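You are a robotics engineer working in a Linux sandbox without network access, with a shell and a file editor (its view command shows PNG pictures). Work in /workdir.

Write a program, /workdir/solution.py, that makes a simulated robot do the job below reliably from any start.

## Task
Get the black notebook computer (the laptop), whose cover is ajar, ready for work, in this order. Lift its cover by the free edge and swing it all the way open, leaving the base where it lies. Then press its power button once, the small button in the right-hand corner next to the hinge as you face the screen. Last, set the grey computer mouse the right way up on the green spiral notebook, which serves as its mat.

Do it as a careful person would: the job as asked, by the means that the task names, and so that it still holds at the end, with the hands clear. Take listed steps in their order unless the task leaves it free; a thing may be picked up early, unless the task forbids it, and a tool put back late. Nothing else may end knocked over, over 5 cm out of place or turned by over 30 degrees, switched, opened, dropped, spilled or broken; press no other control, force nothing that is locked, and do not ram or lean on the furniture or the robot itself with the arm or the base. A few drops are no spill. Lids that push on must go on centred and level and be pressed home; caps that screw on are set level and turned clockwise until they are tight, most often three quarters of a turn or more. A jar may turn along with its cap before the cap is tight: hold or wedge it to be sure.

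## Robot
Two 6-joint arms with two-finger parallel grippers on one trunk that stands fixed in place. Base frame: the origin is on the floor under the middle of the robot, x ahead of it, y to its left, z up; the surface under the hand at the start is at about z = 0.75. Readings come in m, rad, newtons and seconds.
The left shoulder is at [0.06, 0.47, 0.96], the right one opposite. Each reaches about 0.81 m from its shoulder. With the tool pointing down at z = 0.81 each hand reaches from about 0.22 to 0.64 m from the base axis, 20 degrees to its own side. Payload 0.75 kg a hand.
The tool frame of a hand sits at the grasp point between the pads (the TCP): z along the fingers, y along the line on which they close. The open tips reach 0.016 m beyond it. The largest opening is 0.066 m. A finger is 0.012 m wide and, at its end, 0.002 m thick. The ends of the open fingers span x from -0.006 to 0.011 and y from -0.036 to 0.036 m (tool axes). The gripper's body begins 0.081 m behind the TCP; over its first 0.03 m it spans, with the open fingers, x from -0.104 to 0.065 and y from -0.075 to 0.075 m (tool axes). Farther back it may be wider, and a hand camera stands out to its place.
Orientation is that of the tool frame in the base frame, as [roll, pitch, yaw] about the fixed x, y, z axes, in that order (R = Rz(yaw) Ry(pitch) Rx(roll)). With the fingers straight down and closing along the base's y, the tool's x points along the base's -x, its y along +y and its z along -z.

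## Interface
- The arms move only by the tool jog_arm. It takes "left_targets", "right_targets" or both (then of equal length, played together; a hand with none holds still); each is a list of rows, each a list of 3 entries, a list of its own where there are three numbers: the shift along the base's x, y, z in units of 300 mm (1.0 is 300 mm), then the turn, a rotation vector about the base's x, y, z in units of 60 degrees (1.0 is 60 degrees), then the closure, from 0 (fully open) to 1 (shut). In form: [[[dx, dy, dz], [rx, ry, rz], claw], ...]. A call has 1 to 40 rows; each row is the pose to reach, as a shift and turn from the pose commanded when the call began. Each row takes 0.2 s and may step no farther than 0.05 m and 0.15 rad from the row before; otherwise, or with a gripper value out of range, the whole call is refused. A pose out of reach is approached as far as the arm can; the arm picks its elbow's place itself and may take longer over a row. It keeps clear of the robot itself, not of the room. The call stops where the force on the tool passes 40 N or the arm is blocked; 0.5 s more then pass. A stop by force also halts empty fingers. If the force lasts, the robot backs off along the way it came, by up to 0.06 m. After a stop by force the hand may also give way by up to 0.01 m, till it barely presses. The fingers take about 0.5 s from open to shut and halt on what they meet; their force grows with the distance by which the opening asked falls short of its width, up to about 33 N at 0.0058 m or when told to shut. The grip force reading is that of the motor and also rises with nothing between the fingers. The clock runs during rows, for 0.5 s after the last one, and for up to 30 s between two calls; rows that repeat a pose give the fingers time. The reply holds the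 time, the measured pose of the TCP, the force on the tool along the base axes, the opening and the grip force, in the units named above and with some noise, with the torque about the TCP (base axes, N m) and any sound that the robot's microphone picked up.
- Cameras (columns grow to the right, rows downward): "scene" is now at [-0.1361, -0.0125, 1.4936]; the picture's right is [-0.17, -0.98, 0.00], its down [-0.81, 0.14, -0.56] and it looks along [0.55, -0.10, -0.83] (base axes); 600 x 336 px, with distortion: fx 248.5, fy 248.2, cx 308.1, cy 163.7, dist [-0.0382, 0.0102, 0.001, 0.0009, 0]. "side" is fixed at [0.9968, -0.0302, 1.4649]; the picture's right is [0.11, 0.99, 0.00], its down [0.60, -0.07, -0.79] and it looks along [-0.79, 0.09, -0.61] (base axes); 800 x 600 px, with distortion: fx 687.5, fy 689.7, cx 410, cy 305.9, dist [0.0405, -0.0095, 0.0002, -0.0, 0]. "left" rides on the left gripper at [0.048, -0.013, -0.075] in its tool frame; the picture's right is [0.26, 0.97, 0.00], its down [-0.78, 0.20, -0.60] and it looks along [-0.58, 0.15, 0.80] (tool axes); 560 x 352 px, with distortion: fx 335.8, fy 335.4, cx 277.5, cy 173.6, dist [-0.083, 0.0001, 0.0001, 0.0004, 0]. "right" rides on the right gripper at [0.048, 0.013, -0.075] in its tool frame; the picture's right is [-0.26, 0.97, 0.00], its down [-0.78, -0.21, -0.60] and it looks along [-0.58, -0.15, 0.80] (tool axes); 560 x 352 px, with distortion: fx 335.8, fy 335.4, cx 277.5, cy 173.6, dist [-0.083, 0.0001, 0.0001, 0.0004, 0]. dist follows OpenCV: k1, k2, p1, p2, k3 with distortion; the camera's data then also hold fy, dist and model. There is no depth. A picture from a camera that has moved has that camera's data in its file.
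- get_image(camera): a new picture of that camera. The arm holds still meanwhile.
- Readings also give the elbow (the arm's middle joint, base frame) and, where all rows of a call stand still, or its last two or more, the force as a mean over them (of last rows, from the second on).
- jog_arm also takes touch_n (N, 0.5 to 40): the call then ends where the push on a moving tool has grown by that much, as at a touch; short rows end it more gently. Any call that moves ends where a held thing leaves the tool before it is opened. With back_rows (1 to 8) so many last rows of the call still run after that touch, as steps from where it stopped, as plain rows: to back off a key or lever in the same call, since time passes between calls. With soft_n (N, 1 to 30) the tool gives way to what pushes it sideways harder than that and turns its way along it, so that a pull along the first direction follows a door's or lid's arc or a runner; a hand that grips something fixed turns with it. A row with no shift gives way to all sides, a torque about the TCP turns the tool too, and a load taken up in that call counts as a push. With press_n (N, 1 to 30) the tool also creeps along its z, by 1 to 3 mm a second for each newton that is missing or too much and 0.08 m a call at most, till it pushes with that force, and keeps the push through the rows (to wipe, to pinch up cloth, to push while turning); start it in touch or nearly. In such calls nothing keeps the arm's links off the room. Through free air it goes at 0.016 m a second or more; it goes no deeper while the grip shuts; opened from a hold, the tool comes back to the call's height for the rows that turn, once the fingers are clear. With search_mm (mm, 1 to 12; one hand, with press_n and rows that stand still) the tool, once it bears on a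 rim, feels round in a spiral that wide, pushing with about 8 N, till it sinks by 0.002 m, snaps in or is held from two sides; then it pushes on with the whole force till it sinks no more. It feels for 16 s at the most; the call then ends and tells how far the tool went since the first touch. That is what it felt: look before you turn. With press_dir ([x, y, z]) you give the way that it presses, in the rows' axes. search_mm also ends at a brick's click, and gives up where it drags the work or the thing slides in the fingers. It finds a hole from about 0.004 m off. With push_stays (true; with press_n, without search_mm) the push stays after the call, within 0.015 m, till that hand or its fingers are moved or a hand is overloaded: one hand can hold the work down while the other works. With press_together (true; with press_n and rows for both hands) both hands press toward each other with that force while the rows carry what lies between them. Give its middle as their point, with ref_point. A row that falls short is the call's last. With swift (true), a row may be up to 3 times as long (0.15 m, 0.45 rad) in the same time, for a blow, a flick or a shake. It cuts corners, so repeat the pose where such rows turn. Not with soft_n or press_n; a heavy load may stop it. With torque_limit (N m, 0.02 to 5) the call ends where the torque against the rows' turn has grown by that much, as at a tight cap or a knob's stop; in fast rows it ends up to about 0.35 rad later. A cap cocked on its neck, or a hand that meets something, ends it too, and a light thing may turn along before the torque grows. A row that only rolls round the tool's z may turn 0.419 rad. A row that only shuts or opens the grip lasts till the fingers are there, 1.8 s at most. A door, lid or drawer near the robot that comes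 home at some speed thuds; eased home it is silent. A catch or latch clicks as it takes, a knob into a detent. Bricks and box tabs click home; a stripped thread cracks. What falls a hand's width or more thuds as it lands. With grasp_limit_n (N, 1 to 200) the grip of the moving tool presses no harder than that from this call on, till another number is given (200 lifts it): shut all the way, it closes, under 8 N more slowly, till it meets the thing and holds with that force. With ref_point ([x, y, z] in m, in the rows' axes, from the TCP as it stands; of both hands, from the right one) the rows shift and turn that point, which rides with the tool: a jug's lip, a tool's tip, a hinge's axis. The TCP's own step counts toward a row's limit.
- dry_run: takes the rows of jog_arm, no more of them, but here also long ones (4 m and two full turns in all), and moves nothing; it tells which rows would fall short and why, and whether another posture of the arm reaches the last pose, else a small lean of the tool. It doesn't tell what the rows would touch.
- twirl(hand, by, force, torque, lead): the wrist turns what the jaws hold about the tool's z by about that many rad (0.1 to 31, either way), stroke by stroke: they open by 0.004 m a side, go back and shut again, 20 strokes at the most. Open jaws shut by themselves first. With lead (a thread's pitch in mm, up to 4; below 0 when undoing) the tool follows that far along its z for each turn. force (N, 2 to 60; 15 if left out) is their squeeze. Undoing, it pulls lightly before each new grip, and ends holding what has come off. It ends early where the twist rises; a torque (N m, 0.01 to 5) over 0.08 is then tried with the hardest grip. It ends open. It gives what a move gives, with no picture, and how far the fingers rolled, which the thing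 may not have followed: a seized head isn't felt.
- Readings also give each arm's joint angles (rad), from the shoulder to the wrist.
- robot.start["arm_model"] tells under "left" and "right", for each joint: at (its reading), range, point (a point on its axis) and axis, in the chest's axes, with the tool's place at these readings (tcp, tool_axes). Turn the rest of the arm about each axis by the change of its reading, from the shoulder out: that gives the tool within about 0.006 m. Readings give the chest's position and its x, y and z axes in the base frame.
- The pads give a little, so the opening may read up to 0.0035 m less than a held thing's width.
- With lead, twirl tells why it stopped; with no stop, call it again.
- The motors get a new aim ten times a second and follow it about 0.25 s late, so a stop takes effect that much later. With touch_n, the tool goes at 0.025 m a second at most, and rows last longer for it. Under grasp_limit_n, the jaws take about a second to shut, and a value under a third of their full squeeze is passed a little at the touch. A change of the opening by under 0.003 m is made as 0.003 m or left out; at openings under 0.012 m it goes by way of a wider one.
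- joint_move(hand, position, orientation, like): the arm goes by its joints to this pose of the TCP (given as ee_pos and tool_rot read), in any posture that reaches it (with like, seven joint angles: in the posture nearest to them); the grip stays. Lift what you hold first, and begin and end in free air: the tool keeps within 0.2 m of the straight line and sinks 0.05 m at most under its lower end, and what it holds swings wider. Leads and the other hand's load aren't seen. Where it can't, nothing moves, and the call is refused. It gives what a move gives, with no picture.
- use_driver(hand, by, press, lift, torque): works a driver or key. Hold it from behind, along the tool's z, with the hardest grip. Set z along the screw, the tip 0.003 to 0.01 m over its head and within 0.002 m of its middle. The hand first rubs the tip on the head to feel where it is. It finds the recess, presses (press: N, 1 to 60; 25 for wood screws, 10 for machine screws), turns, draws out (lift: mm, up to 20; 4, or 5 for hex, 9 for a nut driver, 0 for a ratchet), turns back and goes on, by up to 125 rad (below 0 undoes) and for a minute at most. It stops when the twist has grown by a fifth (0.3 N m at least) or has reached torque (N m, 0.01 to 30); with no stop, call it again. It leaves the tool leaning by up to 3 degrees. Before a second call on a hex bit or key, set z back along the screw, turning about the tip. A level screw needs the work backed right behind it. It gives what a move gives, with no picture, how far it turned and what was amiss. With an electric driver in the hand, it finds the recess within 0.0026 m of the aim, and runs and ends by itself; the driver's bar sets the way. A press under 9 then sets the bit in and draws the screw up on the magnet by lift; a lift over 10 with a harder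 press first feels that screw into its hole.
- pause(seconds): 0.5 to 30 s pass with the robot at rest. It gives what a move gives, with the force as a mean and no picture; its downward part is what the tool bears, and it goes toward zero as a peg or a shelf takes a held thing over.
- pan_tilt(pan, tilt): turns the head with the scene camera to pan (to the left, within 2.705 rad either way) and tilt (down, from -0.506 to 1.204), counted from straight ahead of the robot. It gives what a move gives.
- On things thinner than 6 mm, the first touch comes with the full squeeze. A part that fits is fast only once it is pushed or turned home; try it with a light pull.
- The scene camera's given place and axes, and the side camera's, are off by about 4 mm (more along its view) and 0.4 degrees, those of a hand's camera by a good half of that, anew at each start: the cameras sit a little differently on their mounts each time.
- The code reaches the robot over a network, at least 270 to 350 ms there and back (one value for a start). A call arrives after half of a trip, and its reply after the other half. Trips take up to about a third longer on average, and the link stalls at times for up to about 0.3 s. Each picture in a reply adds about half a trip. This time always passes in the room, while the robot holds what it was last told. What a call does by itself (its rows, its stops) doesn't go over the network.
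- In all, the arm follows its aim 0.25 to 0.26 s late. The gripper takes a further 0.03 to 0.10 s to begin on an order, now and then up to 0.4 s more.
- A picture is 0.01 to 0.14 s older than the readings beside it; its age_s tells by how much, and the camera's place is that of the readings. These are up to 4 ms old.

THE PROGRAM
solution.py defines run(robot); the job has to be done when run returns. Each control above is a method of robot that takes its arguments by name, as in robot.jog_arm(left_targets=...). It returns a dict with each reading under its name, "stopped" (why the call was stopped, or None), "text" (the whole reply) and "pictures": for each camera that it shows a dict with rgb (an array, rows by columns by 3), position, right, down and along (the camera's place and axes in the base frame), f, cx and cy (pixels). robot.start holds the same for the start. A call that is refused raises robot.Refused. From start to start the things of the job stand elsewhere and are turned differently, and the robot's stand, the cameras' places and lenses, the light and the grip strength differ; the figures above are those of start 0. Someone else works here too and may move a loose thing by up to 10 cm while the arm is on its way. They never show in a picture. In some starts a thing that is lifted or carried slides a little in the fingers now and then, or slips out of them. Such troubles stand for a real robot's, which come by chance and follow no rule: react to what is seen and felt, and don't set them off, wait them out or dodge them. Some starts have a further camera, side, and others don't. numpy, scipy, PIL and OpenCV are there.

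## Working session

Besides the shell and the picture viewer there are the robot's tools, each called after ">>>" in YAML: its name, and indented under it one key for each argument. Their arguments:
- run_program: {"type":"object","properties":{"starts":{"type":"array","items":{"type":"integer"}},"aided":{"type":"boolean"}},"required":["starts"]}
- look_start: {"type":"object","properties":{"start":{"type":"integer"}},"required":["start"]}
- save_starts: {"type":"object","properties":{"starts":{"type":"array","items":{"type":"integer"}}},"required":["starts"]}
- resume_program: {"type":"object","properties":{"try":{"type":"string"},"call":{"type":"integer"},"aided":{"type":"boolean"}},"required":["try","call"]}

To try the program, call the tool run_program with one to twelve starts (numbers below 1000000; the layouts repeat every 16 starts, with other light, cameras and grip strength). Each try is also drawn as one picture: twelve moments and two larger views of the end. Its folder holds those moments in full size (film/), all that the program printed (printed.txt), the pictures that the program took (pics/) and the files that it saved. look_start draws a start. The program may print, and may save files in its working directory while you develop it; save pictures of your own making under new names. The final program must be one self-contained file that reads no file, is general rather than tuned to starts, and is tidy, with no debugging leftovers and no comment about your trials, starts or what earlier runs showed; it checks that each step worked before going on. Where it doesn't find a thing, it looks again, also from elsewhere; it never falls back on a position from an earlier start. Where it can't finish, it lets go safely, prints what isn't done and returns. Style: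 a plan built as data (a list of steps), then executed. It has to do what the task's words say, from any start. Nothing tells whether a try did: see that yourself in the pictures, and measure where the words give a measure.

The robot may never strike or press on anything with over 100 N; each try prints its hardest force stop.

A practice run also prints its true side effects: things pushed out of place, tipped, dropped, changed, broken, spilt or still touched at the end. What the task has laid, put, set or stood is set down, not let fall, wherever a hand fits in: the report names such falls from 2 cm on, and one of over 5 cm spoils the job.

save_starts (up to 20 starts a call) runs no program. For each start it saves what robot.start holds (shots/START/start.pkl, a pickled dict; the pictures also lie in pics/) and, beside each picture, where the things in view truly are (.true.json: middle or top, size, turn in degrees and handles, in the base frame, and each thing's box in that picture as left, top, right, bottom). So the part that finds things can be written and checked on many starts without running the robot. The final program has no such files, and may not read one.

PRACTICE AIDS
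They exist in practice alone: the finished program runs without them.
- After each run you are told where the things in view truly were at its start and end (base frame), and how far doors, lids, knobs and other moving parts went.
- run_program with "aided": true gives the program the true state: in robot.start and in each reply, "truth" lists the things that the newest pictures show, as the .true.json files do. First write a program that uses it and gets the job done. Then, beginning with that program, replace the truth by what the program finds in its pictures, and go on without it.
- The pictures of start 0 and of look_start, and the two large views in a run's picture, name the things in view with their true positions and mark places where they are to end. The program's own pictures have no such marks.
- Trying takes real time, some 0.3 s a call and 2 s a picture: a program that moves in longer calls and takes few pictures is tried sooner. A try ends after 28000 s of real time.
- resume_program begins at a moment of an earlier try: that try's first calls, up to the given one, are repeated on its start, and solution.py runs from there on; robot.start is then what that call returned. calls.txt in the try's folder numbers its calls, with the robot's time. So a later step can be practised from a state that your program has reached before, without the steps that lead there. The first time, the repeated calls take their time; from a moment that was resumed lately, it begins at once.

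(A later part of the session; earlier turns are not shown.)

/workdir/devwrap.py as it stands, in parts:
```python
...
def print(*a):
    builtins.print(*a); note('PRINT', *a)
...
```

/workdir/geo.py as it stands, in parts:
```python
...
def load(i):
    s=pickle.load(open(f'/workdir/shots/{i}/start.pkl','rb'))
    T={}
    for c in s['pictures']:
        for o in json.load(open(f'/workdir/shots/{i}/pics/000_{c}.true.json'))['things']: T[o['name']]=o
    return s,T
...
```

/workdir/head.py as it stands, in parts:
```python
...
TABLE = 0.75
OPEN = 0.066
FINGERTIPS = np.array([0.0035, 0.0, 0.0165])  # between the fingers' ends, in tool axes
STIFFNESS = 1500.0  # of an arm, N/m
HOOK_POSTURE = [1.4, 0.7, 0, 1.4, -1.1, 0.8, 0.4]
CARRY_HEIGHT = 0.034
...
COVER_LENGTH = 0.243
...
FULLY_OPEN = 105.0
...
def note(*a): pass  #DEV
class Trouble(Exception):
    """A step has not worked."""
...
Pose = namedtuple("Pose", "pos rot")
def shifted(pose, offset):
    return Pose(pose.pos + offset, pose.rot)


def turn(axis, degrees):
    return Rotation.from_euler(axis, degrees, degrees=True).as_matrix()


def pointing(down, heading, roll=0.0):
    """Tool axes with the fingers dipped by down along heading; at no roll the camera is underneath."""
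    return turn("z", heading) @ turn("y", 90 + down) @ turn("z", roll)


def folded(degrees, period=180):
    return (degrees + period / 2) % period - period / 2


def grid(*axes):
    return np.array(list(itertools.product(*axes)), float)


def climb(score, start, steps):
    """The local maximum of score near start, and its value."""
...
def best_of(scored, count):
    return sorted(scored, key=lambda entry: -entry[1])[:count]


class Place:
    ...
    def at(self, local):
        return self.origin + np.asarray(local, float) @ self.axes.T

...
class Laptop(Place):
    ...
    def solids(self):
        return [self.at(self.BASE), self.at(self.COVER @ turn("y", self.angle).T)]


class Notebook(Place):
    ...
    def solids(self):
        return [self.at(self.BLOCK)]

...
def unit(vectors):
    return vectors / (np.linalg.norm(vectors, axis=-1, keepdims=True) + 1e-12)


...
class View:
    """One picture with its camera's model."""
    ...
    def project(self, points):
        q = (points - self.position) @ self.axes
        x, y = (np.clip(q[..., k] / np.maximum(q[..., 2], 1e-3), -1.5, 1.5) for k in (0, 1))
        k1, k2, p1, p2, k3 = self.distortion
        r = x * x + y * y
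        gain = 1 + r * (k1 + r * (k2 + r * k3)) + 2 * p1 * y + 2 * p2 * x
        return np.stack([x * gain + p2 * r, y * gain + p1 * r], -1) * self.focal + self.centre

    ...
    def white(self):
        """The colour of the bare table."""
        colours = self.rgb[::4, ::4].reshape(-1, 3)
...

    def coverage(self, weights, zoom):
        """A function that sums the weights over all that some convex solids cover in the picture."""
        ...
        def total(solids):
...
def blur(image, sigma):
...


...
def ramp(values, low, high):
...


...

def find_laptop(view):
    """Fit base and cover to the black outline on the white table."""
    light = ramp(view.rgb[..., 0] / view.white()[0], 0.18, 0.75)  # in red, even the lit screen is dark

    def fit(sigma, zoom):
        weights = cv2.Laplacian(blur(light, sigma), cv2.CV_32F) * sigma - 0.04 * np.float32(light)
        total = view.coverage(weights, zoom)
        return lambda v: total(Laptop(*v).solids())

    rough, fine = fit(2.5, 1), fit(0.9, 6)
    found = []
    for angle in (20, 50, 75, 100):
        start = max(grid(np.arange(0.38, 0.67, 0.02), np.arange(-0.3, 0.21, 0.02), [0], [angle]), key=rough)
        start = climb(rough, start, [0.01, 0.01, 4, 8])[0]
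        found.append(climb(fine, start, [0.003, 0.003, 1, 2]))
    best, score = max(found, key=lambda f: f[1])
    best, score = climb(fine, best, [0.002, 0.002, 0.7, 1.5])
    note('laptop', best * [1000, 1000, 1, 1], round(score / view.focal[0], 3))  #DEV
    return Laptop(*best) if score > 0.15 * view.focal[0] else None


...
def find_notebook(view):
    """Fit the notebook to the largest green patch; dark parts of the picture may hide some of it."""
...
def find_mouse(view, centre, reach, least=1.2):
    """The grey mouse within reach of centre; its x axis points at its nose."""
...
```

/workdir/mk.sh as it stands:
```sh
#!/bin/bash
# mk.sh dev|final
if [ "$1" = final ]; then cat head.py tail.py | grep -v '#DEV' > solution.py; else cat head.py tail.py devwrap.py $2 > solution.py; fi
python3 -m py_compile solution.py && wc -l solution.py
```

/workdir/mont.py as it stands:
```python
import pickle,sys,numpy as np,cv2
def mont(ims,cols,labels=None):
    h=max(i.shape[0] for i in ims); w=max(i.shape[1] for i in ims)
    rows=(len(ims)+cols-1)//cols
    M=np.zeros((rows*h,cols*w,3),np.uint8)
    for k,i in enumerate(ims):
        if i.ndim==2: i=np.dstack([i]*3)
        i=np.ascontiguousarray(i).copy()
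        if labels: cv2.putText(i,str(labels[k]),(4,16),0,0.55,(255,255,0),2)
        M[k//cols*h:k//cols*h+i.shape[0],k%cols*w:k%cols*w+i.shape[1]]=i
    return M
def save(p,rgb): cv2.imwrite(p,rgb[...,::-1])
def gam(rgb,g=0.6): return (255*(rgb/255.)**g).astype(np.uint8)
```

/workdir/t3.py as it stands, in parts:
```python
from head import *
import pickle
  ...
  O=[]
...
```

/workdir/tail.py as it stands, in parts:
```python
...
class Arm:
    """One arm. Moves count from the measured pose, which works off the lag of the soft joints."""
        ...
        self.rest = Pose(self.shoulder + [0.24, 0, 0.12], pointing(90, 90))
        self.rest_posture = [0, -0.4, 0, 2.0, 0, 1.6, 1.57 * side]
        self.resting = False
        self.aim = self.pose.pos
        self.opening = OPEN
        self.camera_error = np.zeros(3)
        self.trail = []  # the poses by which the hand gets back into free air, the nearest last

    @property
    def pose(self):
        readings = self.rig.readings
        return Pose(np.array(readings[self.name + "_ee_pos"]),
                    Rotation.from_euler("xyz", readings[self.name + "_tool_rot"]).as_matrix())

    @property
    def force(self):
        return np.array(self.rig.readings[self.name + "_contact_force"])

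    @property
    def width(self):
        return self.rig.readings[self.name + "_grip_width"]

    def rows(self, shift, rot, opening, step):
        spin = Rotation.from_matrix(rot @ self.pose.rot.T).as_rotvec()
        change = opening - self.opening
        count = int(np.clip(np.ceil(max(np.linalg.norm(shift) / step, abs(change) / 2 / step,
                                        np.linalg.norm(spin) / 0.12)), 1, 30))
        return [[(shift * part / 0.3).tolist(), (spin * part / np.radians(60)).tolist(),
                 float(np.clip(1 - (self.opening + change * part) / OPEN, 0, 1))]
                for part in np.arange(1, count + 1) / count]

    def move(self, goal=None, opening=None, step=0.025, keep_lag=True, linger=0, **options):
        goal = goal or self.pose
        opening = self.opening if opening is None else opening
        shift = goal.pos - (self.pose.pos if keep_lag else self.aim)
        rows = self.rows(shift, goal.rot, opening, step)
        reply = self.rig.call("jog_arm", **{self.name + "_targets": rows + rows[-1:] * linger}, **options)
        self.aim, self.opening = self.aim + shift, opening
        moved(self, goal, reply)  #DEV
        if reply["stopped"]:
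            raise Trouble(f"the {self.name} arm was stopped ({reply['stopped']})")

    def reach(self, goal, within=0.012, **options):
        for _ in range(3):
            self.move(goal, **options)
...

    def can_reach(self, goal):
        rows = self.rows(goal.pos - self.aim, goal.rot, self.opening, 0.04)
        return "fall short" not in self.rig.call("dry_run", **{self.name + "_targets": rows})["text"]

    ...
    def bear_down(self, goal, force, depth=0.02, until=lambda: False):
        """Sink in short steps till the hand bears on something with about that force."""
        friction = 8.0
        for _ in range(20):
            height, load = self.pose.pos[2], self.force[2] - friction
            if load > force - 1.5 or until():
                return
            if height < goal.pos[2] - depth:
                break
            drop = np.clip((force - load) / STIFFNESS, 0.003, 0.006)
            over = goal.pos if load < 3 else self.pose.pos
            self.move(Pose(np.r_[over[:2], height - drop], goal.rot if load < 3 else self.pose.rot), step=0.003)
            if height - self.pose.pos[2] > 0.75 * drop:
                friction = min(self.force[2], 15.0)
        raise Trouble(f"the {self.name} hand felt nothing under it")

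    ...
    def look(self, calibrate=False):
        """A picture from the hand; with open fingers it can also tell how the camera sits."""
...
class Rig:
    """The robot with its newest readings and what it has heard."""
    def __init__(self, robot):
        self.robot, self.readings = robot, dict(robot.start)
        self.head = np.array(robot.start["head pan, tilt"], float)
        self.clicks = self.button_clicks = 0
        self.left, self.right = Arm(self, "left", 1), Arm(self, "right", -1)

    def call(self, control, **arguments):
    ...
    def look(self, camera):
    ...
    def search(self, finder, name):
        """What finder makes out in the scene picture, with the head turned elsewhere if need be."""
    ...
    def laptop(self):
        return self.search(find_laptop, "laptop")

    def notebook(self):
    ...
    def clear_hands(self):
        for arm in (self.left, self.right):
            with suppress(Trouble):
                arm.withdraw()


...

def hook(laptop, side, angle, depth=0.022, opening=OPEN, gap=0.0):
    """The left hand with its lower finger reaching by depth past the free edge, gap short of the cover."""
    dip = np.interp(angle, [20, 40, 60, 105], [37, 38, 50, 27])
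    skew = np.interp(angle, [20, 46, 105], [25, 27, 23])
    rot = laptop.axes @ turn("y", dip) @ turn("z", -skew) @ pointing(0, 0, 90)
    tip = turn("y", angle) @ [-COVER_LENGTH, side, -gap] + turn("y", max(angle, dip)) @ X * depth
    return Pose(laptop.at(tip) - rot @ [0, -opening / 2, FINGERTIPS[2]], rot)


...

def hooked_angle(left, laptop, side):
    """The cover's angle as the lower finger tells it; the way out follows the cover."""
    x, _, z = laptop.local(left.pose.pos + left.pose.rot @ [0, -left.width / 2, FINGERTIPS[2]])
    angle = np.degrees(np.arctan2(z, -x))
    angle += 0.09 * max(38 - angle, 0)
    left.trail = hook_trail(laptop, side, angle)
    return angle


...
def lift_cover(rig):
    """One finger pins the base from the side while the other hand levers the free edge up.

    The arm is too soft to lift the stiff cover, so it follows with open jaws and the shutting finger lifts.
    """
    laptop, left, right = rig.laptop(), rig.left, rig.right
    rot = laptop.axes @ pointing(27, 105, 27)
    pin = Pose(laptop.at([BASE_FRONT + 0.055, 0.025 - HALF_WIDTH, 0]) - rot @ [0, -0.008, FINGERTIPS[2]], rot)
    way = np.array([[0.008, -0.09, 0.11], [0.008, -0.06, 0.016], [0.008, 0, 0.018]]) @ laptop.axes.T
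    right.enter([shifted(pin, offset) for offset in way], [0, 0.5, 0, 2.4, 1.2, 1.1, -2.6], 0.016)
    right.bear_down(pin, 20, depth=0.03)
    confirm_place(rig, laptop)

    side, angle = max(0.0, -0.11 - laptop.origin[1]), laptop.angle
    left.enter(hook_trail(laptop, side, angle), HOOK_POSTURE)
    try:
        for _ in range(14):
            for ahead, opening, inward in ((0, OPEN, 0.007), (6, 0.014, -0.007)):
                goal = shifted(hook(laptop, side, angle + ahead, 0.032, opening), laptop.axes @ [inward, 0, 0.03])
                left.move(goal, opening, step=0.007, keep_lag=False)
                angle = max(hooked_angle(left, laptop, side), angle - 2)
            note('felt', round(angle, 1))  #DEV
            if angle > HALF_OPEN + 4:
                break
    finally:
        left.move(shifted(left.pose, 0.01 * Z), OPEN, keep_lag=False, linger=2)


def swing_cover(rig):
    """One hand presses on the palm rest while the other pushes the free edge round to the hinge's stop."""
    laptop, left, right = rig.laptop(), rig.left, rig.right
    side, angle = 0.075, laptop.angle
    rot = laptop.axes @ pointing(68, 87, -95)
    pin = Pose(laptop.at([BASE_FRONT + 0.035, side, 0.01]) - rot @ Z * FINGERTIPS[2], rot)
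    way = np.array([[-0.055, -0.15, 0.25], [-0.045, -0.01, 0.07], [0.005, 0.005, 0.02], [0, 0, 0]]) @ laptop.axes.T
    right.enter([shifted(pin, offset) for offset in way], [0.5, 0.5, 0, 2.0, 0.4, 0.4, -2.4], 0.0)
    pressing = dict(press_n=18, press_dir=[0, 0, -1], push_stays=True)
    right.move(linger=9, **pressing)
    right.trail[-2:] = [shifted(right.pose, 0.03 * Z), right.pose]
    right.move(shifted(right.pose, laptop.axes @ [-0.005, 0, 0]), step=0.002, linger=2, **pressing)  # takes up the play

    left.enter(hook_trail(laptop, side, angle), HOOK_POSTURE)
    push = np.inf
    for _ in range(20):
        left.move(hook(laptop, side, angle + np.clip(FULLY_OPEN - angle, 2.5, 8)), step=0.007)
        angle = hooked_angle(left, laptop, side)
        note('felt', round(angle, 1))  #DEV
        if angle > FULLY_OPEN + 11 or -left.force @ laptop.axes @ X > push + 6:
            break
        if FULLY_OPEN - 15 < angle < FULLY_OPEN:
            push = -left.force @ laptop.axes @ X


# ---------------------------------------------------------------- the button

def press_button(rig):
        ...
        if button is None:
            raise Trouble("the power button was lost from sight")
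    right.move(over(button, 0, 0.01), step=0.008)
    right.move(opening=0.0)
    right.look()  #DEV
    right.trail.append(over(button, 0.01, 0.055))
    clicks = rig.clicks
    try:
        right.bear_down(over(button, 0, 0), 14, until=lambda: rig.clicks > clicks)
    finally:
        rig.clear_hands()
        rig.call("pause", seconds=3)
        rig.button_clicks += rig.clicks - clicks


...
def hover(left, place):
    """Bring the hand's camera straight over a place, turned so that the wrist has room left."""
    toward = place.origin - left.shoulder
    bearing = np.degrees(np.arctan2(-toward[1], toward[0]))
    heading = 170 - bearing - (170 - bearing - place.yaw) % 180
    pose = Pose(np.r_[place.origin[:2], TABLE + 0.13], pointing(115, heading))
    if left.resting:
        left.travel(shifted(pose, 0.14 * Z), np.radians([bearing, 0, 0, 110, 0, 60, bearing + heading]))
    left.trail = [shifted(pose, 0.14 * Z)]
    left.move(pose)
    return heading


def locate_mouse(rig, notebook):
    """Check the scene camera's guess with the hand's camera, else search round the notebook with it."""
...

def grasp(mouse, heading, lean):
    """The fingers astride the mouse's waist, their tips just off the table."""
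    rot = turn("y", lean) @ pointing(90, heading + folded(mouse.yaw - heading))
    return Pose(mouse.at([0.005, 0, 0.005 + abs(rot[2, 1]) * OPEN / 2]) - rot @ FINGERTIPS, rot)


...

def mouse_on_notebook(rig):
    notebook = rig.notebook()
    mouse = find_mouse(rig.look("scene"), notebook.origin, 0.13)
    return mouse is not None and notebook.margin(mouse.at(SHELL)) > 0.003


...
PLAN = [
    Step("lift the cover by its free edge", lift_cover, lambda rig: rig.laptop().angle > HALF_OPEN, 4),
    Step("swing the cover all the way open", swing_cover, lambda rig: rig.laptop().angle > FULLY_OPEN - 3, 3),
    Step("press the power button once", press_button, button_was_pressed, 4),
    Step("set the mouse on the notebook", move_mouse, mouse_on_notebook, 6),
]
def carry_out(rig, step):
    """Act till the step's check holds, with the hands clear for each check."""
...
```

```bash
cd /workdir && for d in runs/017_start0 runs/018_*; do echo $d $(grep ' laptop \[' $d/out.txt | sed -E 's/.*laptop \[\S+ \S+ \S+ (\S+)\].*/\1/' | tr '\n' ' '); done; python3 -c "
import pickle;s=pickle.load(open('shots/0/start.pkl','rb'));print(s['arm_model']['left']['range'])"; cat t1.py
```

```text
runs/017_start0 19.7 19.7 19.7 56.4 56.4 56.4 49.3 104.6 104.6
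runs/018_start12 20.4 20.4 20.9 35.8 35.8 35.8 53.8 53.8 50.6 105.1 105.3 104.9 105.3 105
runs/018_start2 20 20 19.9 51 50.1 54.2 103.9 104.1 104.1 104.1 103.9
runs/018_start4 19.5 19.5 19.6 55.7 55.7 55.7 106.6 106.7 106.6 106.6 106.5
runs/018_start5 20.2 20.3 20.2 53.9 54 53.9 104.8 104.8 104.8 104.9 104.8
[[-3.05433, 3.05433], [-1.81514, 1.22173], [0.0, 0.0], [0.03491, 3.10669], [-3.05433, 3.05433], [-1.8326, 2.19911], [-3.05433, 3.05433]]
from head import *
import head,time,pickle
from t3 import D
np.set_printoptions(precision=1,suppress=True,linewidth=200)
head.print=lambda *a:print(a[1],end=' ')
def mtest(v,T,centre,reach):
    c=np.array(T['computer mouse']['centre']); t=time.time(); ds=head.dark_spots
    m=find_mouse(v,centre,reach); t=time.time()-t
    def terms(m):
        if m is None: return None
        head.DBG=1; head.FINE(np.r_[m.origin,m.yaw]); head.DBG=0; return f'{head.SCORE:.2f} {head.TERMS.tolist()}'
    S=ds(v,centre,reach); w=Place(c,T['computer mouse']['yaw']+90).at([.029,0,.015]); rank=np.linalg.norm(S-w,axis=1).argmin() if len(S) else -1
    print(m and (m.origin-c+.019*Z)*1000,m and round((m.yaw-90-T['computer mouse']['yaw']+180)%360-180),terms(m),f'r{rank}/{len(S)} {t:.1f}s',end=' F ')
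    head.dark_spots=lambda *a:[s for s in ds(*a) if np.linalg.norm(s-c)>.07]
    m=find_mouse(v,centre,reach); print(terms(m),m and np.round(m.origin[:2]*100)); head.dark_spots=ds
def test(tag,pic,T):
    v=View(pic); l=find_laptop(v); lid=T['laptop lid']
    print(tag,(l.origin-lid['pivot'])[:2]*1000,round(l.yaw+np.degrees(lid['axis'][0]),1),round(l.angle-lid['now'],1),end=' | ')
    n=find_notebook(v); print((n.origin-T['notebook']['centre'])[:2]*1000,round((n.yaw-T['notebook']['yaw'])%180-90,1),end=' | ')
    mtest(v,T,n.origin,.4)
if __name__=='__main__':
    for d in D: test(*d)
```

```bash
cd /workdir && cp head.py tmp/head_v1.py && cp tail.py tmp/tail_v1.py && python3 - <<'E'
import re
h=open('head.py').read(); t=open('tail.py').read()
def rep(s,a,b):
    assert s.count(a)==1,(s.count(a),a); return s.replace(a,b)
h=rep(h,'STIFFNESS = 1500.0  # of an arm, N/m\n','STIFFNESS = 2500.0  # of a folded arm, N/m\nFRICTION = 7.0  # the upward force that a freely sinking hand reads, N\nWRIST_RANGE = 170.0\n')
h=rep(h,'''def find_laptop(view):
    """Fit base and cover to the black outline on the white table."""''','''def find_laptop(view, last=None):
    """Fit base and cover to the black outline on the white table; the last sighting settles a close call."""''')
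h=rep(h,'''        return lambda v: total(Laptop(*v).solids())
''','''        return lambda v: total(Laptop(*v).solids()) * (1 - 0.05 * ramp(distance(v), 0, 0.03) ** 2)

    def distance(v):
        return np.linalg.norm(v[:2] - last.origin[:2]) if last else 0.0
''')
open('head.py','w').write(h)

t=rep(t,'''    def rows(self, shift''','''    @property
    def wrist(self):
        return np.degrees(self.rig.readings[self.name + "_joint angles"][-1])

    def rows(self, shift''')
t=rep(t,'''        if reply["stopped"]:
            raise Trouble(f"the {self.name} arm was stopped ({reply['stopped']})")
''','''        if reply["stopped"]:
            for arm in self.rig.arms:
                arm.aim = arm.pose.pos
            raise Trouble(reply["stopped"])
''')
t=rep(t,'''    def can_reach(self, goal):''','''    def creep(self, goal, step):
        """Keep to a straight line by short moves, each of which corrects the one before."""
        start, way = self.pose, goal.pos - self.pose.pos
        spin, length = Rotation.from_matrix(goal.rot @ start.rot.T).as_rotvec(), np.linalg.norm(way)
        for _ in range(int(length / step) + 8):
            done = (self.pose.pos - start.pos) @ unit(way)
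            if done > length - step / 3:
                break
            part = min((done + step) / length, 1)
            self.move(Pose(start.pos + part * way, Rotation.from_rotvec(part * spin).as_matrix() @ start.rot), step=0.012)

    def can_reach(self, goal):''')
a=t.index('        friction = 8.0\n'); b=t.index('        raise Trouble(f"the {self.name} hand felt nothing')
t=t[:a]+'''        stalled = False
        for _ in range(30):
            height, load = self.pose.pos[2], self.force[2] - FRICTION
            if until() or load > force and (stalled or load > 10):
                return
            if height < goal.pos[2] - depth:
                break
            drop = np.clip((force + 5 - load) / STIFFNESS, 0.002, 0.006)
            over = goal if load < 5 else self.pose
            self.move(Pose(np.r_[over.pos[:2], height - drop], over.rot), step=0.003)
            stalled = height - self.pose.pos[2] < drop / 2
'''+t[b:]
t=rep(t,'''        self.left, self.right = Arm(self, "left", 1), Arm(self, "right", -1)
''','''        self.last_laptop = None
        self.arms = self.left, self.right = Arm(self, "left", 1), Arm(self, "right", -1)
''')
t=rep(t,'''        return self.search(find_laptop, "laptop")
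''','''        self.last_laptop = self.search(lambda view: find_laptop(view, self.last_laptop), "laptop")
        return self.last_laptop
''')
t=rep(t,'for arm in (self.left, self.right):','for arm in self.arms:')
# hook
a=t.index('def hook(laptop'); b=t.index('def hooked_angle')
t=t[:a]+'''def hook(laptop, side, angle, depth=0.022, opening=OPEN, gap=0.0, back=0.0):
    """The left hand with its lower finger by depth past the free edge and gap short of the cover, then drawn back."""
    dip = np.interp(angle, [20, 40, 60, 105], [37, 38, 50, 27])
    skew = np.interp(angle, [20, 46, 105], [25, 27, 23])
    rot = laptop.axes @ turn("y", dip) @ turn("z", -skew) @ pointing(0, 0, 90)
    tip = turn("y", angle) @ [-COVER_LENGTH, side, -gap] + turn("y", max(angle, dip)) @ X * depth - turn("y", dip) @ X * back
    return Pose(laptop.at(tip) - rot @ [0, -opening / 2, FINGERTIPS[2]], rot)


def hook_trail(laptop, side, angle):
    before, under = (hook(laptop, side, angle, 0.025, gap=0.018, back=back) for back in (0.043, 0))
    return [shifted(before, 0.06 * Z), before, under]


'''+t[b:]
t=rep(t,'right.bear_down(pin, 20, depth=0.03)','right.bear_down(pin, 17, depth=0.03)')
t=rep(t,'laptop.axes @ [-0.005, 0, 0]), step=0.002','laptop.axes @ [-0.008, 0, 0]), step=0.002')
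a=t.index('    push = np.inf\n'); b=t.index('# ---------------------------------------------------------------- the button')
t=t[:a]+'''    least_lag = np.inf
    for _ in range(20):
        left.move(hook(laptop, side, angle + np.clip(FULLY_OPEN - 5 - angle, 2, 8)), step=0.007)
        angle, lag = hooked_angle(left, laptop, side), np.linalg.norm((left.aim - left.pose.pos)[:2])
        note('felt', round(angle, 1))  #DEV
        if angle > FULLY_OPEN + 11 or angle > FULLY_OPEN - 7 and lag > least_lag + 0.006:
            break
        if angle > FULLY_OPEN - 15:
            least_lag = min(least_lag, lag)


'''+t[b:]
t=rep(t,'over(button, 0, 0), 14, until','over(button, 0, 0), 24, until')
t=rep(t,'heading = 170 - bearing - (170 - bearing - place.yaw) % 180','heading = WRIST_RANGE - bearing - (WRIST_RANGE - bearing - place.yaw) % 180')
a=t.index('def grasp(mouse'); b=t.index('def mouse_on_notebook')
t=t[:a]+'''def grasp(left, mouse, heading):
    """The fingertips on the table on both sides of the mouse's waist; near the robot the hand leans away from it."""
    for lean in range(0, 25, 4):
        rot = turn("y", lean) @ pointing(90, heading + folded(mouse.yaw - heading))
        goal = Pose(mouse.at([0.005, 0, abs(rot[2, 1]) * OPEN / 2]) - rot @ FINGERTIPS, rot)
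        if left.can_reach(shifted(goal, [-0.005, 0, -0.005])):
            break
    note('lean', lean)  #DEV
    return goal


def pick_mouse(rig, notebook):
    """Close in on the mouse under the hand's camera and grip it. Returns the mouse as it lay."""
    left = rig.left
    mouse, heading = locate_mouse(rig, notebook)
    goal = grasp(left, mouse, heading)
    for height, ahead in ((0.06, 0.035), (0.037, 0.02)):
        for _ in range(3):
            left.move(shifted(goal, goal.rot @ [ahead, 0, -height]), step=0.012)
            left.trail = [shifted(goal, 0.24 * Z), shifted(goal, 0.065 * Z)]
            before, mouse = mouse, find_mouse(left.look(), mouse.origin, 0.12)
            if mouse is None or abs(folded(mouse.yaw - heading)) > 30:
                raise Trouble("the mouse is no longer where it was seen")
            goal = grasp(left, mouse, heading)
            if np.linalg.norm(mouse.origin - before.origin) < height / 4:
                break
    for height in (0.025, 0.016):
        left.move(shifted(goal, goal.rot @ [0, 0, -height]), step=0.005)
    left.bear_down(goal, 4, depth=0.018)
    left.look()  #DEV
    if left.pose.pos[2] > goal.pos[2] + 0.019:
        raise Trouble("the fingers did not get down beside the mouse")
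    left.move(shifted(left.pose, 0.002 * Z), 0.0, step=1.0, linger=5, grasp_limit_n=20)
    if not holds_mouse(left):
        raise Trouble("the fingers missed the mouse")
    return mouse


def holds_mouse(left):
    return left.opening == 0 and left.width > 0.045


def move_mouse(rig):
    """Carry the mouse low over the table, nose away from the user, and set it on the middle of the notebook."""
    left, notebook = rig.left, rig.notebook()
    try:
        mouse = pick_mouse(rig, notebook)
        held = left.pose
        spin = folded(folded(notebook.yaw) - mouse.yaw, 360)
        spin = turn("z", np.clip(spin, -WRIST_RANGE - left.wrist, WRIST_RANGE - left.wrist))
        left.creep(shifted(held, [0.015, 0, CARRY_HEIGHT - max(mouse.origin[2] - TABLE, 0)]), 0.007)
        for _ in range(3):
            goal = Pose(notebook.origin + spin @ (held.pos - mouse.origin), spin @ held.rot)
            left.creep(Pose(np.r_[goal.pos[:2], left.pose.pos[2]], goal.rot), 0.025)
            now = find_notebook(rig.look("scene"))
            left.look()  #DEV
            if now is None or np.linalg.norm(now.origin - notebook.origin) < 0.02:
                break
            notebook = now
        if not holds_mouse(left):
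            raise Trouble("the mouse slipped out of the fingers")
        left.bear_down(goal, 5, depth=0.03)
    finally:
        let_go(left)


def let_go(left):
    """Set down what the hand still holds, open it and draw the fingers out without brushing the mouse."""
    if holds_mouse(left):
        with suppress(Trouble):
            left.bear_down(left.pose, 2, depth=0.06)
    if left.opening != OPEN:
        left.trail = [shifted(left.pose, 0.22 * Z)]
        left.move(shifted(left.pose, 0.003 * Z), OPEN, step=0.01, linger=2)
        left.creep(shifted(left.pose, left.pose.rot @ Z * -0.025), 0.004)
        left.creep(shifted(left.pose, left.pose.rot @ Z * -0.025), 0.01)


'''+t[b:]
open('tail.py','w').write(t)
E
cat > t9.py <<'E'
from head import *
import head,pickle,glob,sys
np.set_printoptions(precision=0,suppress=True,linewidth=200)
for f in sorted(sum([glob.glob(f'runs/{r}_*/log.pkl') for r in sys.argv[1:]],[])):
    L=pickle.load(open(f,'rb')); ids=[int(l.split()[0][1:]) for l in open(f[:-7]+'out.txt') if ' laptop [' in l]
    last=None; print(f[5:-8],end=' ')
    for i in ids:
        r=L[i][1]; lid=[o for o in r['truth'] if o['name']=='laptop lid'][0]
        if last and not 45<lid['now']<100 and i!=ids[-1]: continue
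        last=l=find_laptop(View(r['pictures']['scene']),last)
        print(round(lid['now']),(l.origin-lid['pivot'])[:2]*1000,round(l.angle-lid['now'],1),end=' | ')
    print()
E
python3 t9.py 017 018
```

```text
017_start0 20 [ 2. -0.] -0.2 | 57 [44. -1.] -7.9 | 57 [45. -0.] -8.0 | 57 [45. -0.] -8.0 | 57 [56. -2.] -9.9 | 105 [3. 0.] -0.2 | 
018_start12 20 [-1.  4.] 0.4 | 55 [4. 4.] -1.0 | 55 [6. 5.] -1.2 | 55 [6. 4.] -1.2 | 105 [3. 4.] 0.0 | 
018_start2 20 [-3. -4.] -0.0 | 55 [23. -3.] -4.8 | 55 [24. -4.] -5.0 | 55 [ 2. -3.] -1.0 | 105 [ 3. -4.] -1.1 | 
018_start4 20 [3. 6.] -0.3 | 57 [5. 5.] -1.0 | 57 [5. 4.] -1.0 | 57 [5. 4.] -1.0 | 105 [4. 5.] 1.9 | 
018_start5 20 [-4.  1.] 0.3 | 55 [-2.  1.] -0.6 | 55 [-2.  1.] -0.7 | 55 [-2.  1.] -0.7 | 105 [-2.  2.] -0.3 | 
```

```bash
cd /workdir && cat > t10.py <<'E'
from head import *
import head,pickle,glob,sys
from mont import *
np.set_printoptions(precision=3,suppress=True,linewidth=200)
ims=[];lab=[]
for f in sorted(glob.glob('runs/01[78]_*/log.pkl')):
    L=pickle.load(open(f,'rb')); ids=[int(l.split()[0][1:]) for l in open(f[:-7]+'out.txt') if ' laptop [' in l]
    for i in ids:
        r=L[i][1]; lid=[o for o in r['truth'] if o['name']=='laptop lid'][0]
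        if 45<lid['now']<100: break
    view=View(r['pictures']['scene']); light = ramp(view.rgb[..., 0] / view.white()[0], 0.18, 0.75)
    sigma=.9; weights = cv2.Laplacian(blur(light, sigma), cv2.CV_32F) * sigma - 0.04 * np.float32(light); total = view.coverage(weights, 6)
    S=[]
    for dx in np.arange(-20,61,8)/1000:
        x=lid['pivot'][0]+dx
        b,s=climb(lambda v: total(Laptop(x,*v).solids()),np.array([lid['pivot'][1],-np.degrees(lid['axis'][0]),lid['now']-dx*180]),[.003,1,1]); S.append(s/view.focal[0])
    print(f[5:-8],np.array(S))
    im=cv2.resize(gam(r['pictures']['scene']['rgb'],.55),None,fx=3,fy=3,interpolation=cv2.INTER_CUBIC)
    c=view.project(np.array(lid['pivot'])); x0,y0=int(c[0]*3-260),int(c[1]*3-80)
    ims.append(im[y0:y0+340,x0:x0+480]); lab.append(f[5:-8])
save('tmp/a.png',mont(ims,3,lab))
E
python3 t10.py
```

```text
017_start0 [0.226 0.254 0.26  0.372 0.309 0.281 0.274 0.269 0.267 0.264 0.261]
018_start12 [0.282 0.296 0.312 0.326 0.322 0.324 0.323 0.22  0.118 0.072 0.034]
018_start2 [0.201 0.208 0.285 0.329 0.275 0.269 0.268 0.268 0.26  0.147 0.073]
018_start4 [0.217 0.231 0.272 0.339 0.297 0.274 0.266 0.26  0.255 0.251 0.247]
018_start5 [0.271 0.305 0.355 0.334 0.316 0.316 0.312 0.208 0.119 0.079 0.046]
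```

View /workdir/tmp/a.png

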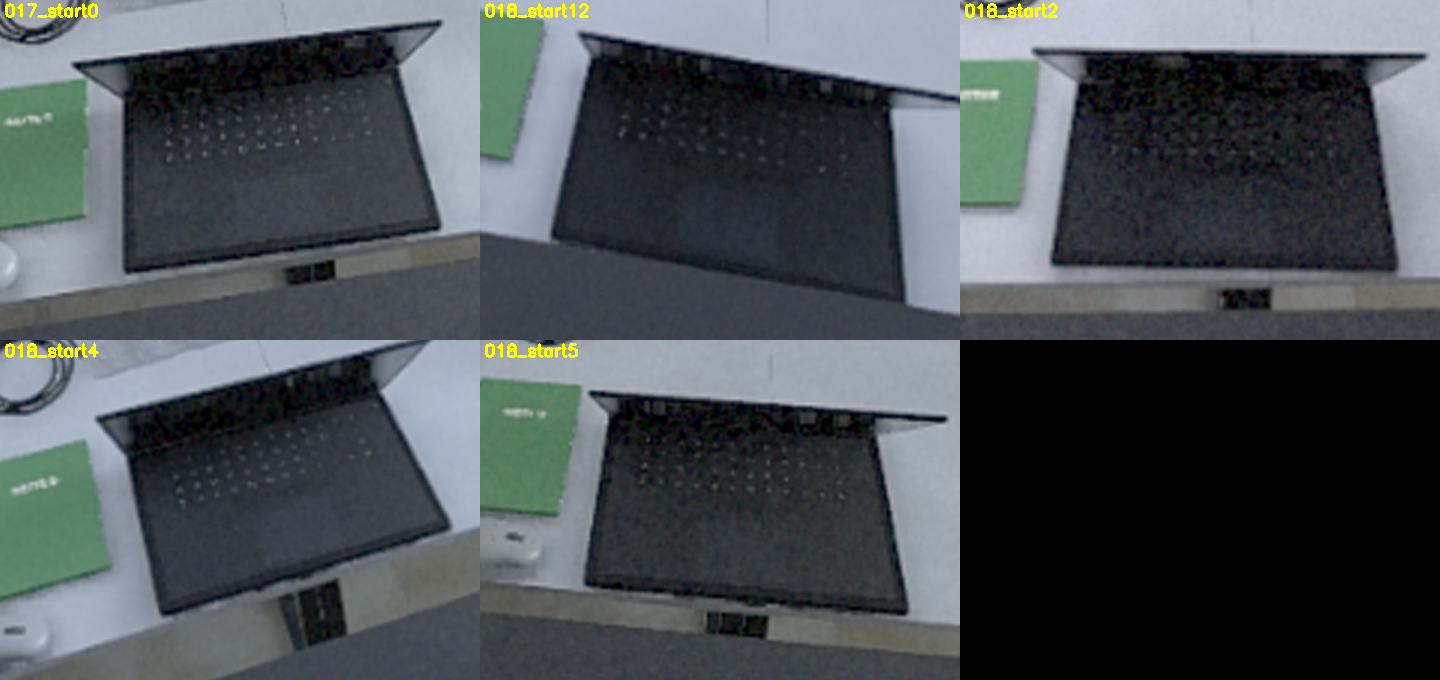

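```bash
cd /workdir && python3 - <<'E'
h=open('head.py').read()
a='''    best, score = max(found, key=lambda f: f[1])
    best, score = climb(fine, best, [0.002, 0.002, 0.7, 1.5])
'''
b='''    # Seen edge on, a steeper cover looks much like a farther hinge.
    trials = best_of(found, 1)[0][0] + grid(np.arange(-0.06, 0.03, 0.005), [0], [0], np.arange(-6, 12, 0.5))
    best, score = climb(fine, max(trials, key=fine), [0.002, 0.002, 0.7, 1.5])
'''
assert a in h; open('head.py','w').write(h.replace(a,b))
E
time python3 t9.py 017 018
cat > e13.py <<'E'
def real_run(robot):
    rig = Rig(robot); rig.button_clicks = 1
    print(carry_out(rig, PLAN[3]))
E
./mk.sh dev e13.py
```

```text
017_start0 20 [ 2. -0.] -0.2 | 57 [ 5. -0.] -1.0 | 57 [ 5. -0.] -1.0 | 57 [ 5. -0.] -1.0 | 57 [ 4. -1.] -1.0 | 105 [4. 0.] -0.6 | 
018_start12 20 [-1.  4.] 0.4 | 55 [4. 4.] -1.0 | 55 [6. 5.] -1.2 | 55 [6. 4.] -1.2 | 105 [3. 4.] 0.0 | 
018_start2 20 [-3. -4.] -0.0 | 55 [ 2. -3.] -1.0 | 55 [ 2. -3.] -1.0 | 55 [ 2. -3.] -1.0 | 105 [ 3. -4.] -1.1 | 
018_start4 20 [3. 6.] -0.3 | 57 [5. 5.] -1.0 | 57 [5. 4.] -1.0 | 57 [5. 4.] -1.0 | 105 [4. 5.] 1.9 | 
018_start5 20 [-4.  1.] 0.3 | 55 [-2.  1.] -0.6 | 55 [-2.  1.] -0.7 | 55 [-2.  1.] -0.7 | 105 [-2.  2.] -0.3 | 
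862 solution.py
real	0m27.374s
user	0m27.272s
sys	0m0.416s
```

>>> run_program:
  starts: [4,5,12,13]
  aided: true

```text
start 4: the program ran to its end; ended at 99 s after 71 calls; force stops 0; side effects: none; picture: runs/020_start4/film.png
truly, at the start (base frame, m): laptop lid middle [0.432, -0.13, 0.812], turned to 19.8 degrees (shut 0.0, open 105.0); computer mouse middle [0.332, 0.226, 0.769], turned 172.0 degrees; notebook middle [0.495, 0.17, 0.756], turned -90.0 degrees; laptop middle [0.425, -0.13, 0.76], turned 90.0 degrees
truly, at the end (base frame, m): laptop lid middle [0.432, -0.13, 0.812], turned to 19.8 degrees (shut 0.0, open 105.0); computer mouse middle [0.5, 0.166, 0.782], turned -137.0 degrees; notebook middle [0.496, 0.17, 0.756], turned -90.0 degrees; Menu key middle [0.578, 0.466, 0.772], slid to -0.0 (shut 0.0, open 0.004); right Ctrl key middle [0.577, 0.443, 0.772], slid to -0.0 (shut 0.0, open 0.004); Fn key middle [0.579, 0.49, 0.772], slid to -0.0 (shut 0.0, open 0.004); Left key middle [0.577, 0.417, 0.772], slid to -0.0 (shut 0.0, open 0.004); right Alt key middle [0.579, 0.513, 0.772], slid to -0.0 (shut 0.0, open 0.004); Down key middle [0.576, 0.398, 0.772], slid to -0.0 (shut 0.0, open 0.004); Right key middle [0.576, 0.38, 0.772], slid to -0.0 (shut 0.0, open 0.004); right Shift key middle [0.596, 0.456, 0.772], slid to -0.0 (shut 0.0, open 0.004); slash key middle [0.597, 0.491, 0.772], slid to -0.0 (shut 0.0, open 0.004); number pad 0 key middle [0.575, 0.347, 0.772], slid to -0.0 (shut 0.0, open 0.004); dot key middle [0.598, 0.51, 0.772], slid to -0.0 (shut 0.0, open 0.004); Up key middle [0.595, 0.398, 0.772], slid to -0.0 (shut 0.0, open 0.004); Space key middle [0.581, 0.583, 0.772], slid to -0.0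 (shut 0.0, open 0.004)
truly, parts that move: laptop lid turns from 0 (shut) to 105 (open) degrees: 19.8 at the start, 19.8 to 19.8 on the way, 19.8 at the end; Menu key slides from 0 (shut) to 4 (open) mm: -0 at the start, -0 to -0 on the way, -0 at the end; right Ctrl key slides from 0 (shut) to 4 (open) mm: -0 at the start, -0 to -0 on the way, -0 at the end; Fn key slides from 0 (shut) to 4 (open) mm: -0 at the start, -0 to -0 on the way, -0 at the end; Left key slides from 0 (shut) to 4 (open) mm: -0 at the start, -0 to -0 on the way, -0 at the end; right Alt key slides from 0 (shut) to 4 (open) mm: -0 at the start, -0 to -0 on the way, -0 at the end; Down key slides from 0 (shut) to 4 (open) mm: -0 at the start, -0 to -0 on the way, -0 at the end; Right key slides from 0 (shut) to 4 (open) mm: -0 at the start, -0 to -0 on the way, -0 at the end
True

start 5: the program ran to its end; ended at 91 s after 70 calls; force stops 0; side effects: none; picture: runs/020_start5/film.png
truly, at the start (base frame, m): laptop lid middle [0.382, -0.08, 0.813], turned to 19.9 degrees (shut 0.0, open 105.0); computer mouse middle [0.289, 0.209, 0.769], turned -176.0 degrees; notebook middle [0.445, 0.22, 0.756], turned -90.0 degrees; laptop middle [0.375, -0.08, 0.76], turned 90.0 degrees
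truly, at the end (base frame, m): laptop lid middle [0.382, -0.08, 0.813], turned to 19.9 degrees (shut 0.0, open 105.0); computer mouse middle [0.438, 0.211, 0.782], turned -153.0 degrees; notebook middle [0.444, 0.219, 0.756], turned -90.0 degrees; Left key middle [0.527, 0.467, 0.772], slid to -0.0 (shut 0.0, open 0.004); Down key middle [0.526, 0.448, 0.772], slid to -0.0 (shut 0.0, open 0.004); right Ctrl key middle [0.527, 0.493, 0.772], slid to -0.0 (shut 0.0, open 0.004); Right key middle [0.526, 0.43, 0.772], slid to -0.0 (shut 0.0, open 0.004); Menu key middle [0.528, 0.516, 0.772], slid to -0.0 (shut 0.0, open 0.004); number pad 0 key middle [0.525, 0.397, 0.772], slid to -0.0 (shut 0.0, open 0.004); Fn key middle [0.529, 0.539, 0.772], slid to -0.0 (shut 0.0, open 0.004); Up key middle [0.545, 0.448, 0.772], slid to -0.0 (shut 0.0, open 0.004); right Alt key middle [0.529, 0.563, 0.772], slid to -0.0 (shut 0.0, open 0.004); number pad dot key middle [0.524, 0.369, 0.772], slid to -0.0 (shut 0.0, open 0.004); right Shift key middle [0.547, 0.506, 0.772], slid to -0.0 (shut 0.0, open 0.004); number pad 1 key middle [0.544, 0.406, 0.772], slid to -0.0 (shut 0.0, open 0.004); slash key middle [0.547, 0.541, 0.772], slid to -0.0 (shut 0.0, open 0.004)
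truly, parts that move: laptop lid turns from 0 (shut) to 105 (open) degrees: 19.9 at the start, 19.9 to 19.9 on the way, 19.9 at the end; Left key slides from 0 (shut) to 4 (open) mm: -0 at the start, -0 to -0 on the way, -0 at the end; Down key slides from 0 (shut) to 4 (open) mm: -0 at the start, -0 to -0 on the way, -0 at the end; right Ctrl key slides from 0 (shut) to 4 (open) mm: -0 at the start, -0 to -0 on the way, -0 at the end; Right key slides from 0 (shut) to 4 (open) mm: -0 at the start, -0 to -0 on the way, -0 at the end; Menu key slides from 0 (shut) to 4 (open) mm: -0 at the start, -0 to -0 on the way, -0 at the end; number pad 0 key slides from 0 (shut) to 4 (open) mm: -0 at the start, -0 to -0 on the way, -0 at the end; Fn key slides from 0 (shut) to 4 (open) mm: -0 at the start, -0 to -0 on the way, -0 at the end
True

start 12: the program ran to its end; ended at 94 s after 78 calls; force stops 0; side effects: none; picture: runs/020_start12/film.png
truly, at the start (base frame, m): laptop lid middle [0.332, -0.13, 0.813], turned to 20.0 degrees (shut 0.0, open 105.0); computer mouse middle [0.236, 0.2, 0.769], turned 14.0 degrees; notebook middle [0.409, 0.181, 0.756], turned 89.0 degrees; laptop middle [0.325, -0.13, 0.76], turned 90.0 degrees
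truly, at the end (base frame, m): laptop lid middle [0.332, -0.13, 0.813], turned to 20.0 degrees (shut 0.0, open 105.0); computer mouse middle [0.404, 0.184, 0.782], turned -89.0 degrees; notebook middle [0.409, 0.18, 0.756], turned 89.0 degrees; Menu key middle [0.478, 0.466, 0.772], slid to -0.0 (shut 0.0, open 0.004); right Ctrl key middle [0.477, 0.443, 0.772], slid to -0.0 (shut 0.0, open 0.004); Fn key middle [0.479, 0.49, 0.772], slid to -0.0 (shut 0.0, open 0.004); Left key middle [0.477, 0.417, 0.772], slid to -0.0 (shut 0.0, open 0.004); right Alt key middle [0.479, 0.513, 0.772], slid to -0.0 (shut 0.0, open 0.004); Down key middle [0.476, 0.398, 0.772], slid to -0.0 (shut 0.0, open 0.004); right Shift key middle [0.496, 0.456, 0.772], slid to -0.0 (shut 0.0, open 0.004); Right key middle [0.476, 0.38, 0.772], slid to -0.0 (shut 0.0, open 0.004); Up key middle [0.495, 0.398, 0.772], slid to -0.0 (shut 0.0, open 0.004); number pad 0 key middle [0.475, 0.347, 0.772], slid to -0.0 (shut 0.0, open 0.004); Space key middle [0.481, 0.583, 0.772], slid to -0.0 (shut 0.0, open 0.004); Enter key middle [0.515, 0.451, 0.772], slid to -0.0 (shut 0.0, open 0.004); number pad 1 key middle [0.494, 0.356, 0.772], slid to -0.0 (shut 0.0, open 0.004)
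truly, parts that move: laptop lid turns from 0 (shut) to 105 (open) degrees: 20 at the start, 20 to 20 on the way, 20 at the end; Menu key slides from 0 (shut) to 4 (open) mm: -0 at the start, -0 to -0 on the way, -0 at the end; right Ctrl key slides from 0 (shut) to 4 (open) mm: -0 at the start, -0 to -0 on the way, -0 at the end; Fn key slides from 0 (shut) to 4 (open) mm: -0 at the start, -0 to -0 on the way, -0 at the end; right Alt key slides from 0 (shut) to 4 (open) mm: -0 at the start, -0 to -0 on the way, -0 at the end; right Shift key slides from 0 (shut) to 4 (open) mm: -0 at the start, -0 to -0 on the way, -0 at the end; Right key slides from 0 (shut) to 4 (open) mm: -0 at the start, -0 to -0 on the way, -0 at the end; number pad 0 key slides from 0 (shut) to 4 (open) mm: -0 at the start, -0 to -0 on the way, -0 at the end
True

start 13: the program ran to its end; ended at 88 s after 70 calls; force stops 0; side effects: none; picture: runs/020_start13/film.png
truly, at the start (base frame, m): laptop lid middle [0.332, -0.13, 0.813], turned to 20.0 degrees (shut 0.0, open 105.0); computer mouse middle [0.245, 0.15, 0.769], turned 0.0 degrees; notebook middle [0.41, 0.169, 0.756], turned 98.0 degrees; laptop middle [0.325, -0.13, 0.76], turned 90.0 degrees
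truly, at the end (base frame, m): laptop lid middle [0.332, -0.13, 0.813], turned to 20.0 degrees (shut 0.0, open 105.0); computer mouse middle [0.406, 0.16, 0.782], turned -78.0 degrees; notebook middle [0.41, 0.169, 0.756], turned 98.0 degrees; Menu key middle [0.478, 0.466, 0.772], slid to -0.0 (shut 0.0, open 0.004); right Ctrl key middle [0.477, 0.443, 0.772], slid to -0.0 (shut 0.0, open 0.004); Fn key middle [0.479, 0.49, 0.772], slid to -0.0 (shut 0.0, open 0.004); right Alt key middle [0.479, 0.513, 0.772], slid to -0.0 (shut 0.0, open 0.004); Down key middle [0.476, 0.398, 0.772], slid to -0.0 (shut 0.0, open 0.004); Right key middle [0.476, 0.38, 0.772], slid to -0.0 (shut 0.0, open 0.004); right Shift key middle [0.496, 0.456, 0.772], slid to -0.0 (shut 0.0, open 0.004); Up key middle [0.495, 0.398, 0.772], slid to -0.0 (shut 0.0, open 0.004); number pad 0 key middle [0.475, 0.347, 0.772], slid to -0.0 (shut 0.0, open 0.004); Enter key middle [0.515, 0.451, 0.772], slid to -0.0 (shut 0.0, open 0.004); Space key middle [0.481, 0.583, 0.772], slid to -0.0 (shut 0.0, open 0.004); number pad 1 key middle [0.494, 0.356, 0.772], slid to -0.0 (shut 0.0, open 0.004); number pad dot key middle [0.474, 0.319, 0.772], slid to -0.0 (shut 0.0, open 0.004)
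truly, parts that move: laptop lid turns from 0 (shut) to 105 (open) degrees: 20 at the start, 20 to 20 on the way, 20 at the end; Menu key slides from 0 (shut) to 4 (open) mm: -0 at the start, -0 to -0 on the way, -0 at the end; right Ctrl key slides from 0 (shut) to 4 (open) mm: -0 at the start, -0 to -0 on the way, -0 at the end; Fn key slides from 0 (shut) to 4 (open) mm: -0 at the start, -0 to -0 on the way, -0 at the end; right Alt key slides from 0 (shut) to 4 (open) mm: -0 at the start, -0 to -0 on the way, -0 at the end; Right key slides from 0 (shut) to 4 (open) mm: -0 at the start, -0 to -0 on the way, -0 at the end; right Shift key slides from 0 (shut) to 4 (open) mm: -0 at the start, -0 to -0 on the way, -0 at the end; number pad 0 key slides from 0 (shut) to 4 (open) mm: -0 at the start, -0 to -0 on the way, -0 at the end
True
```

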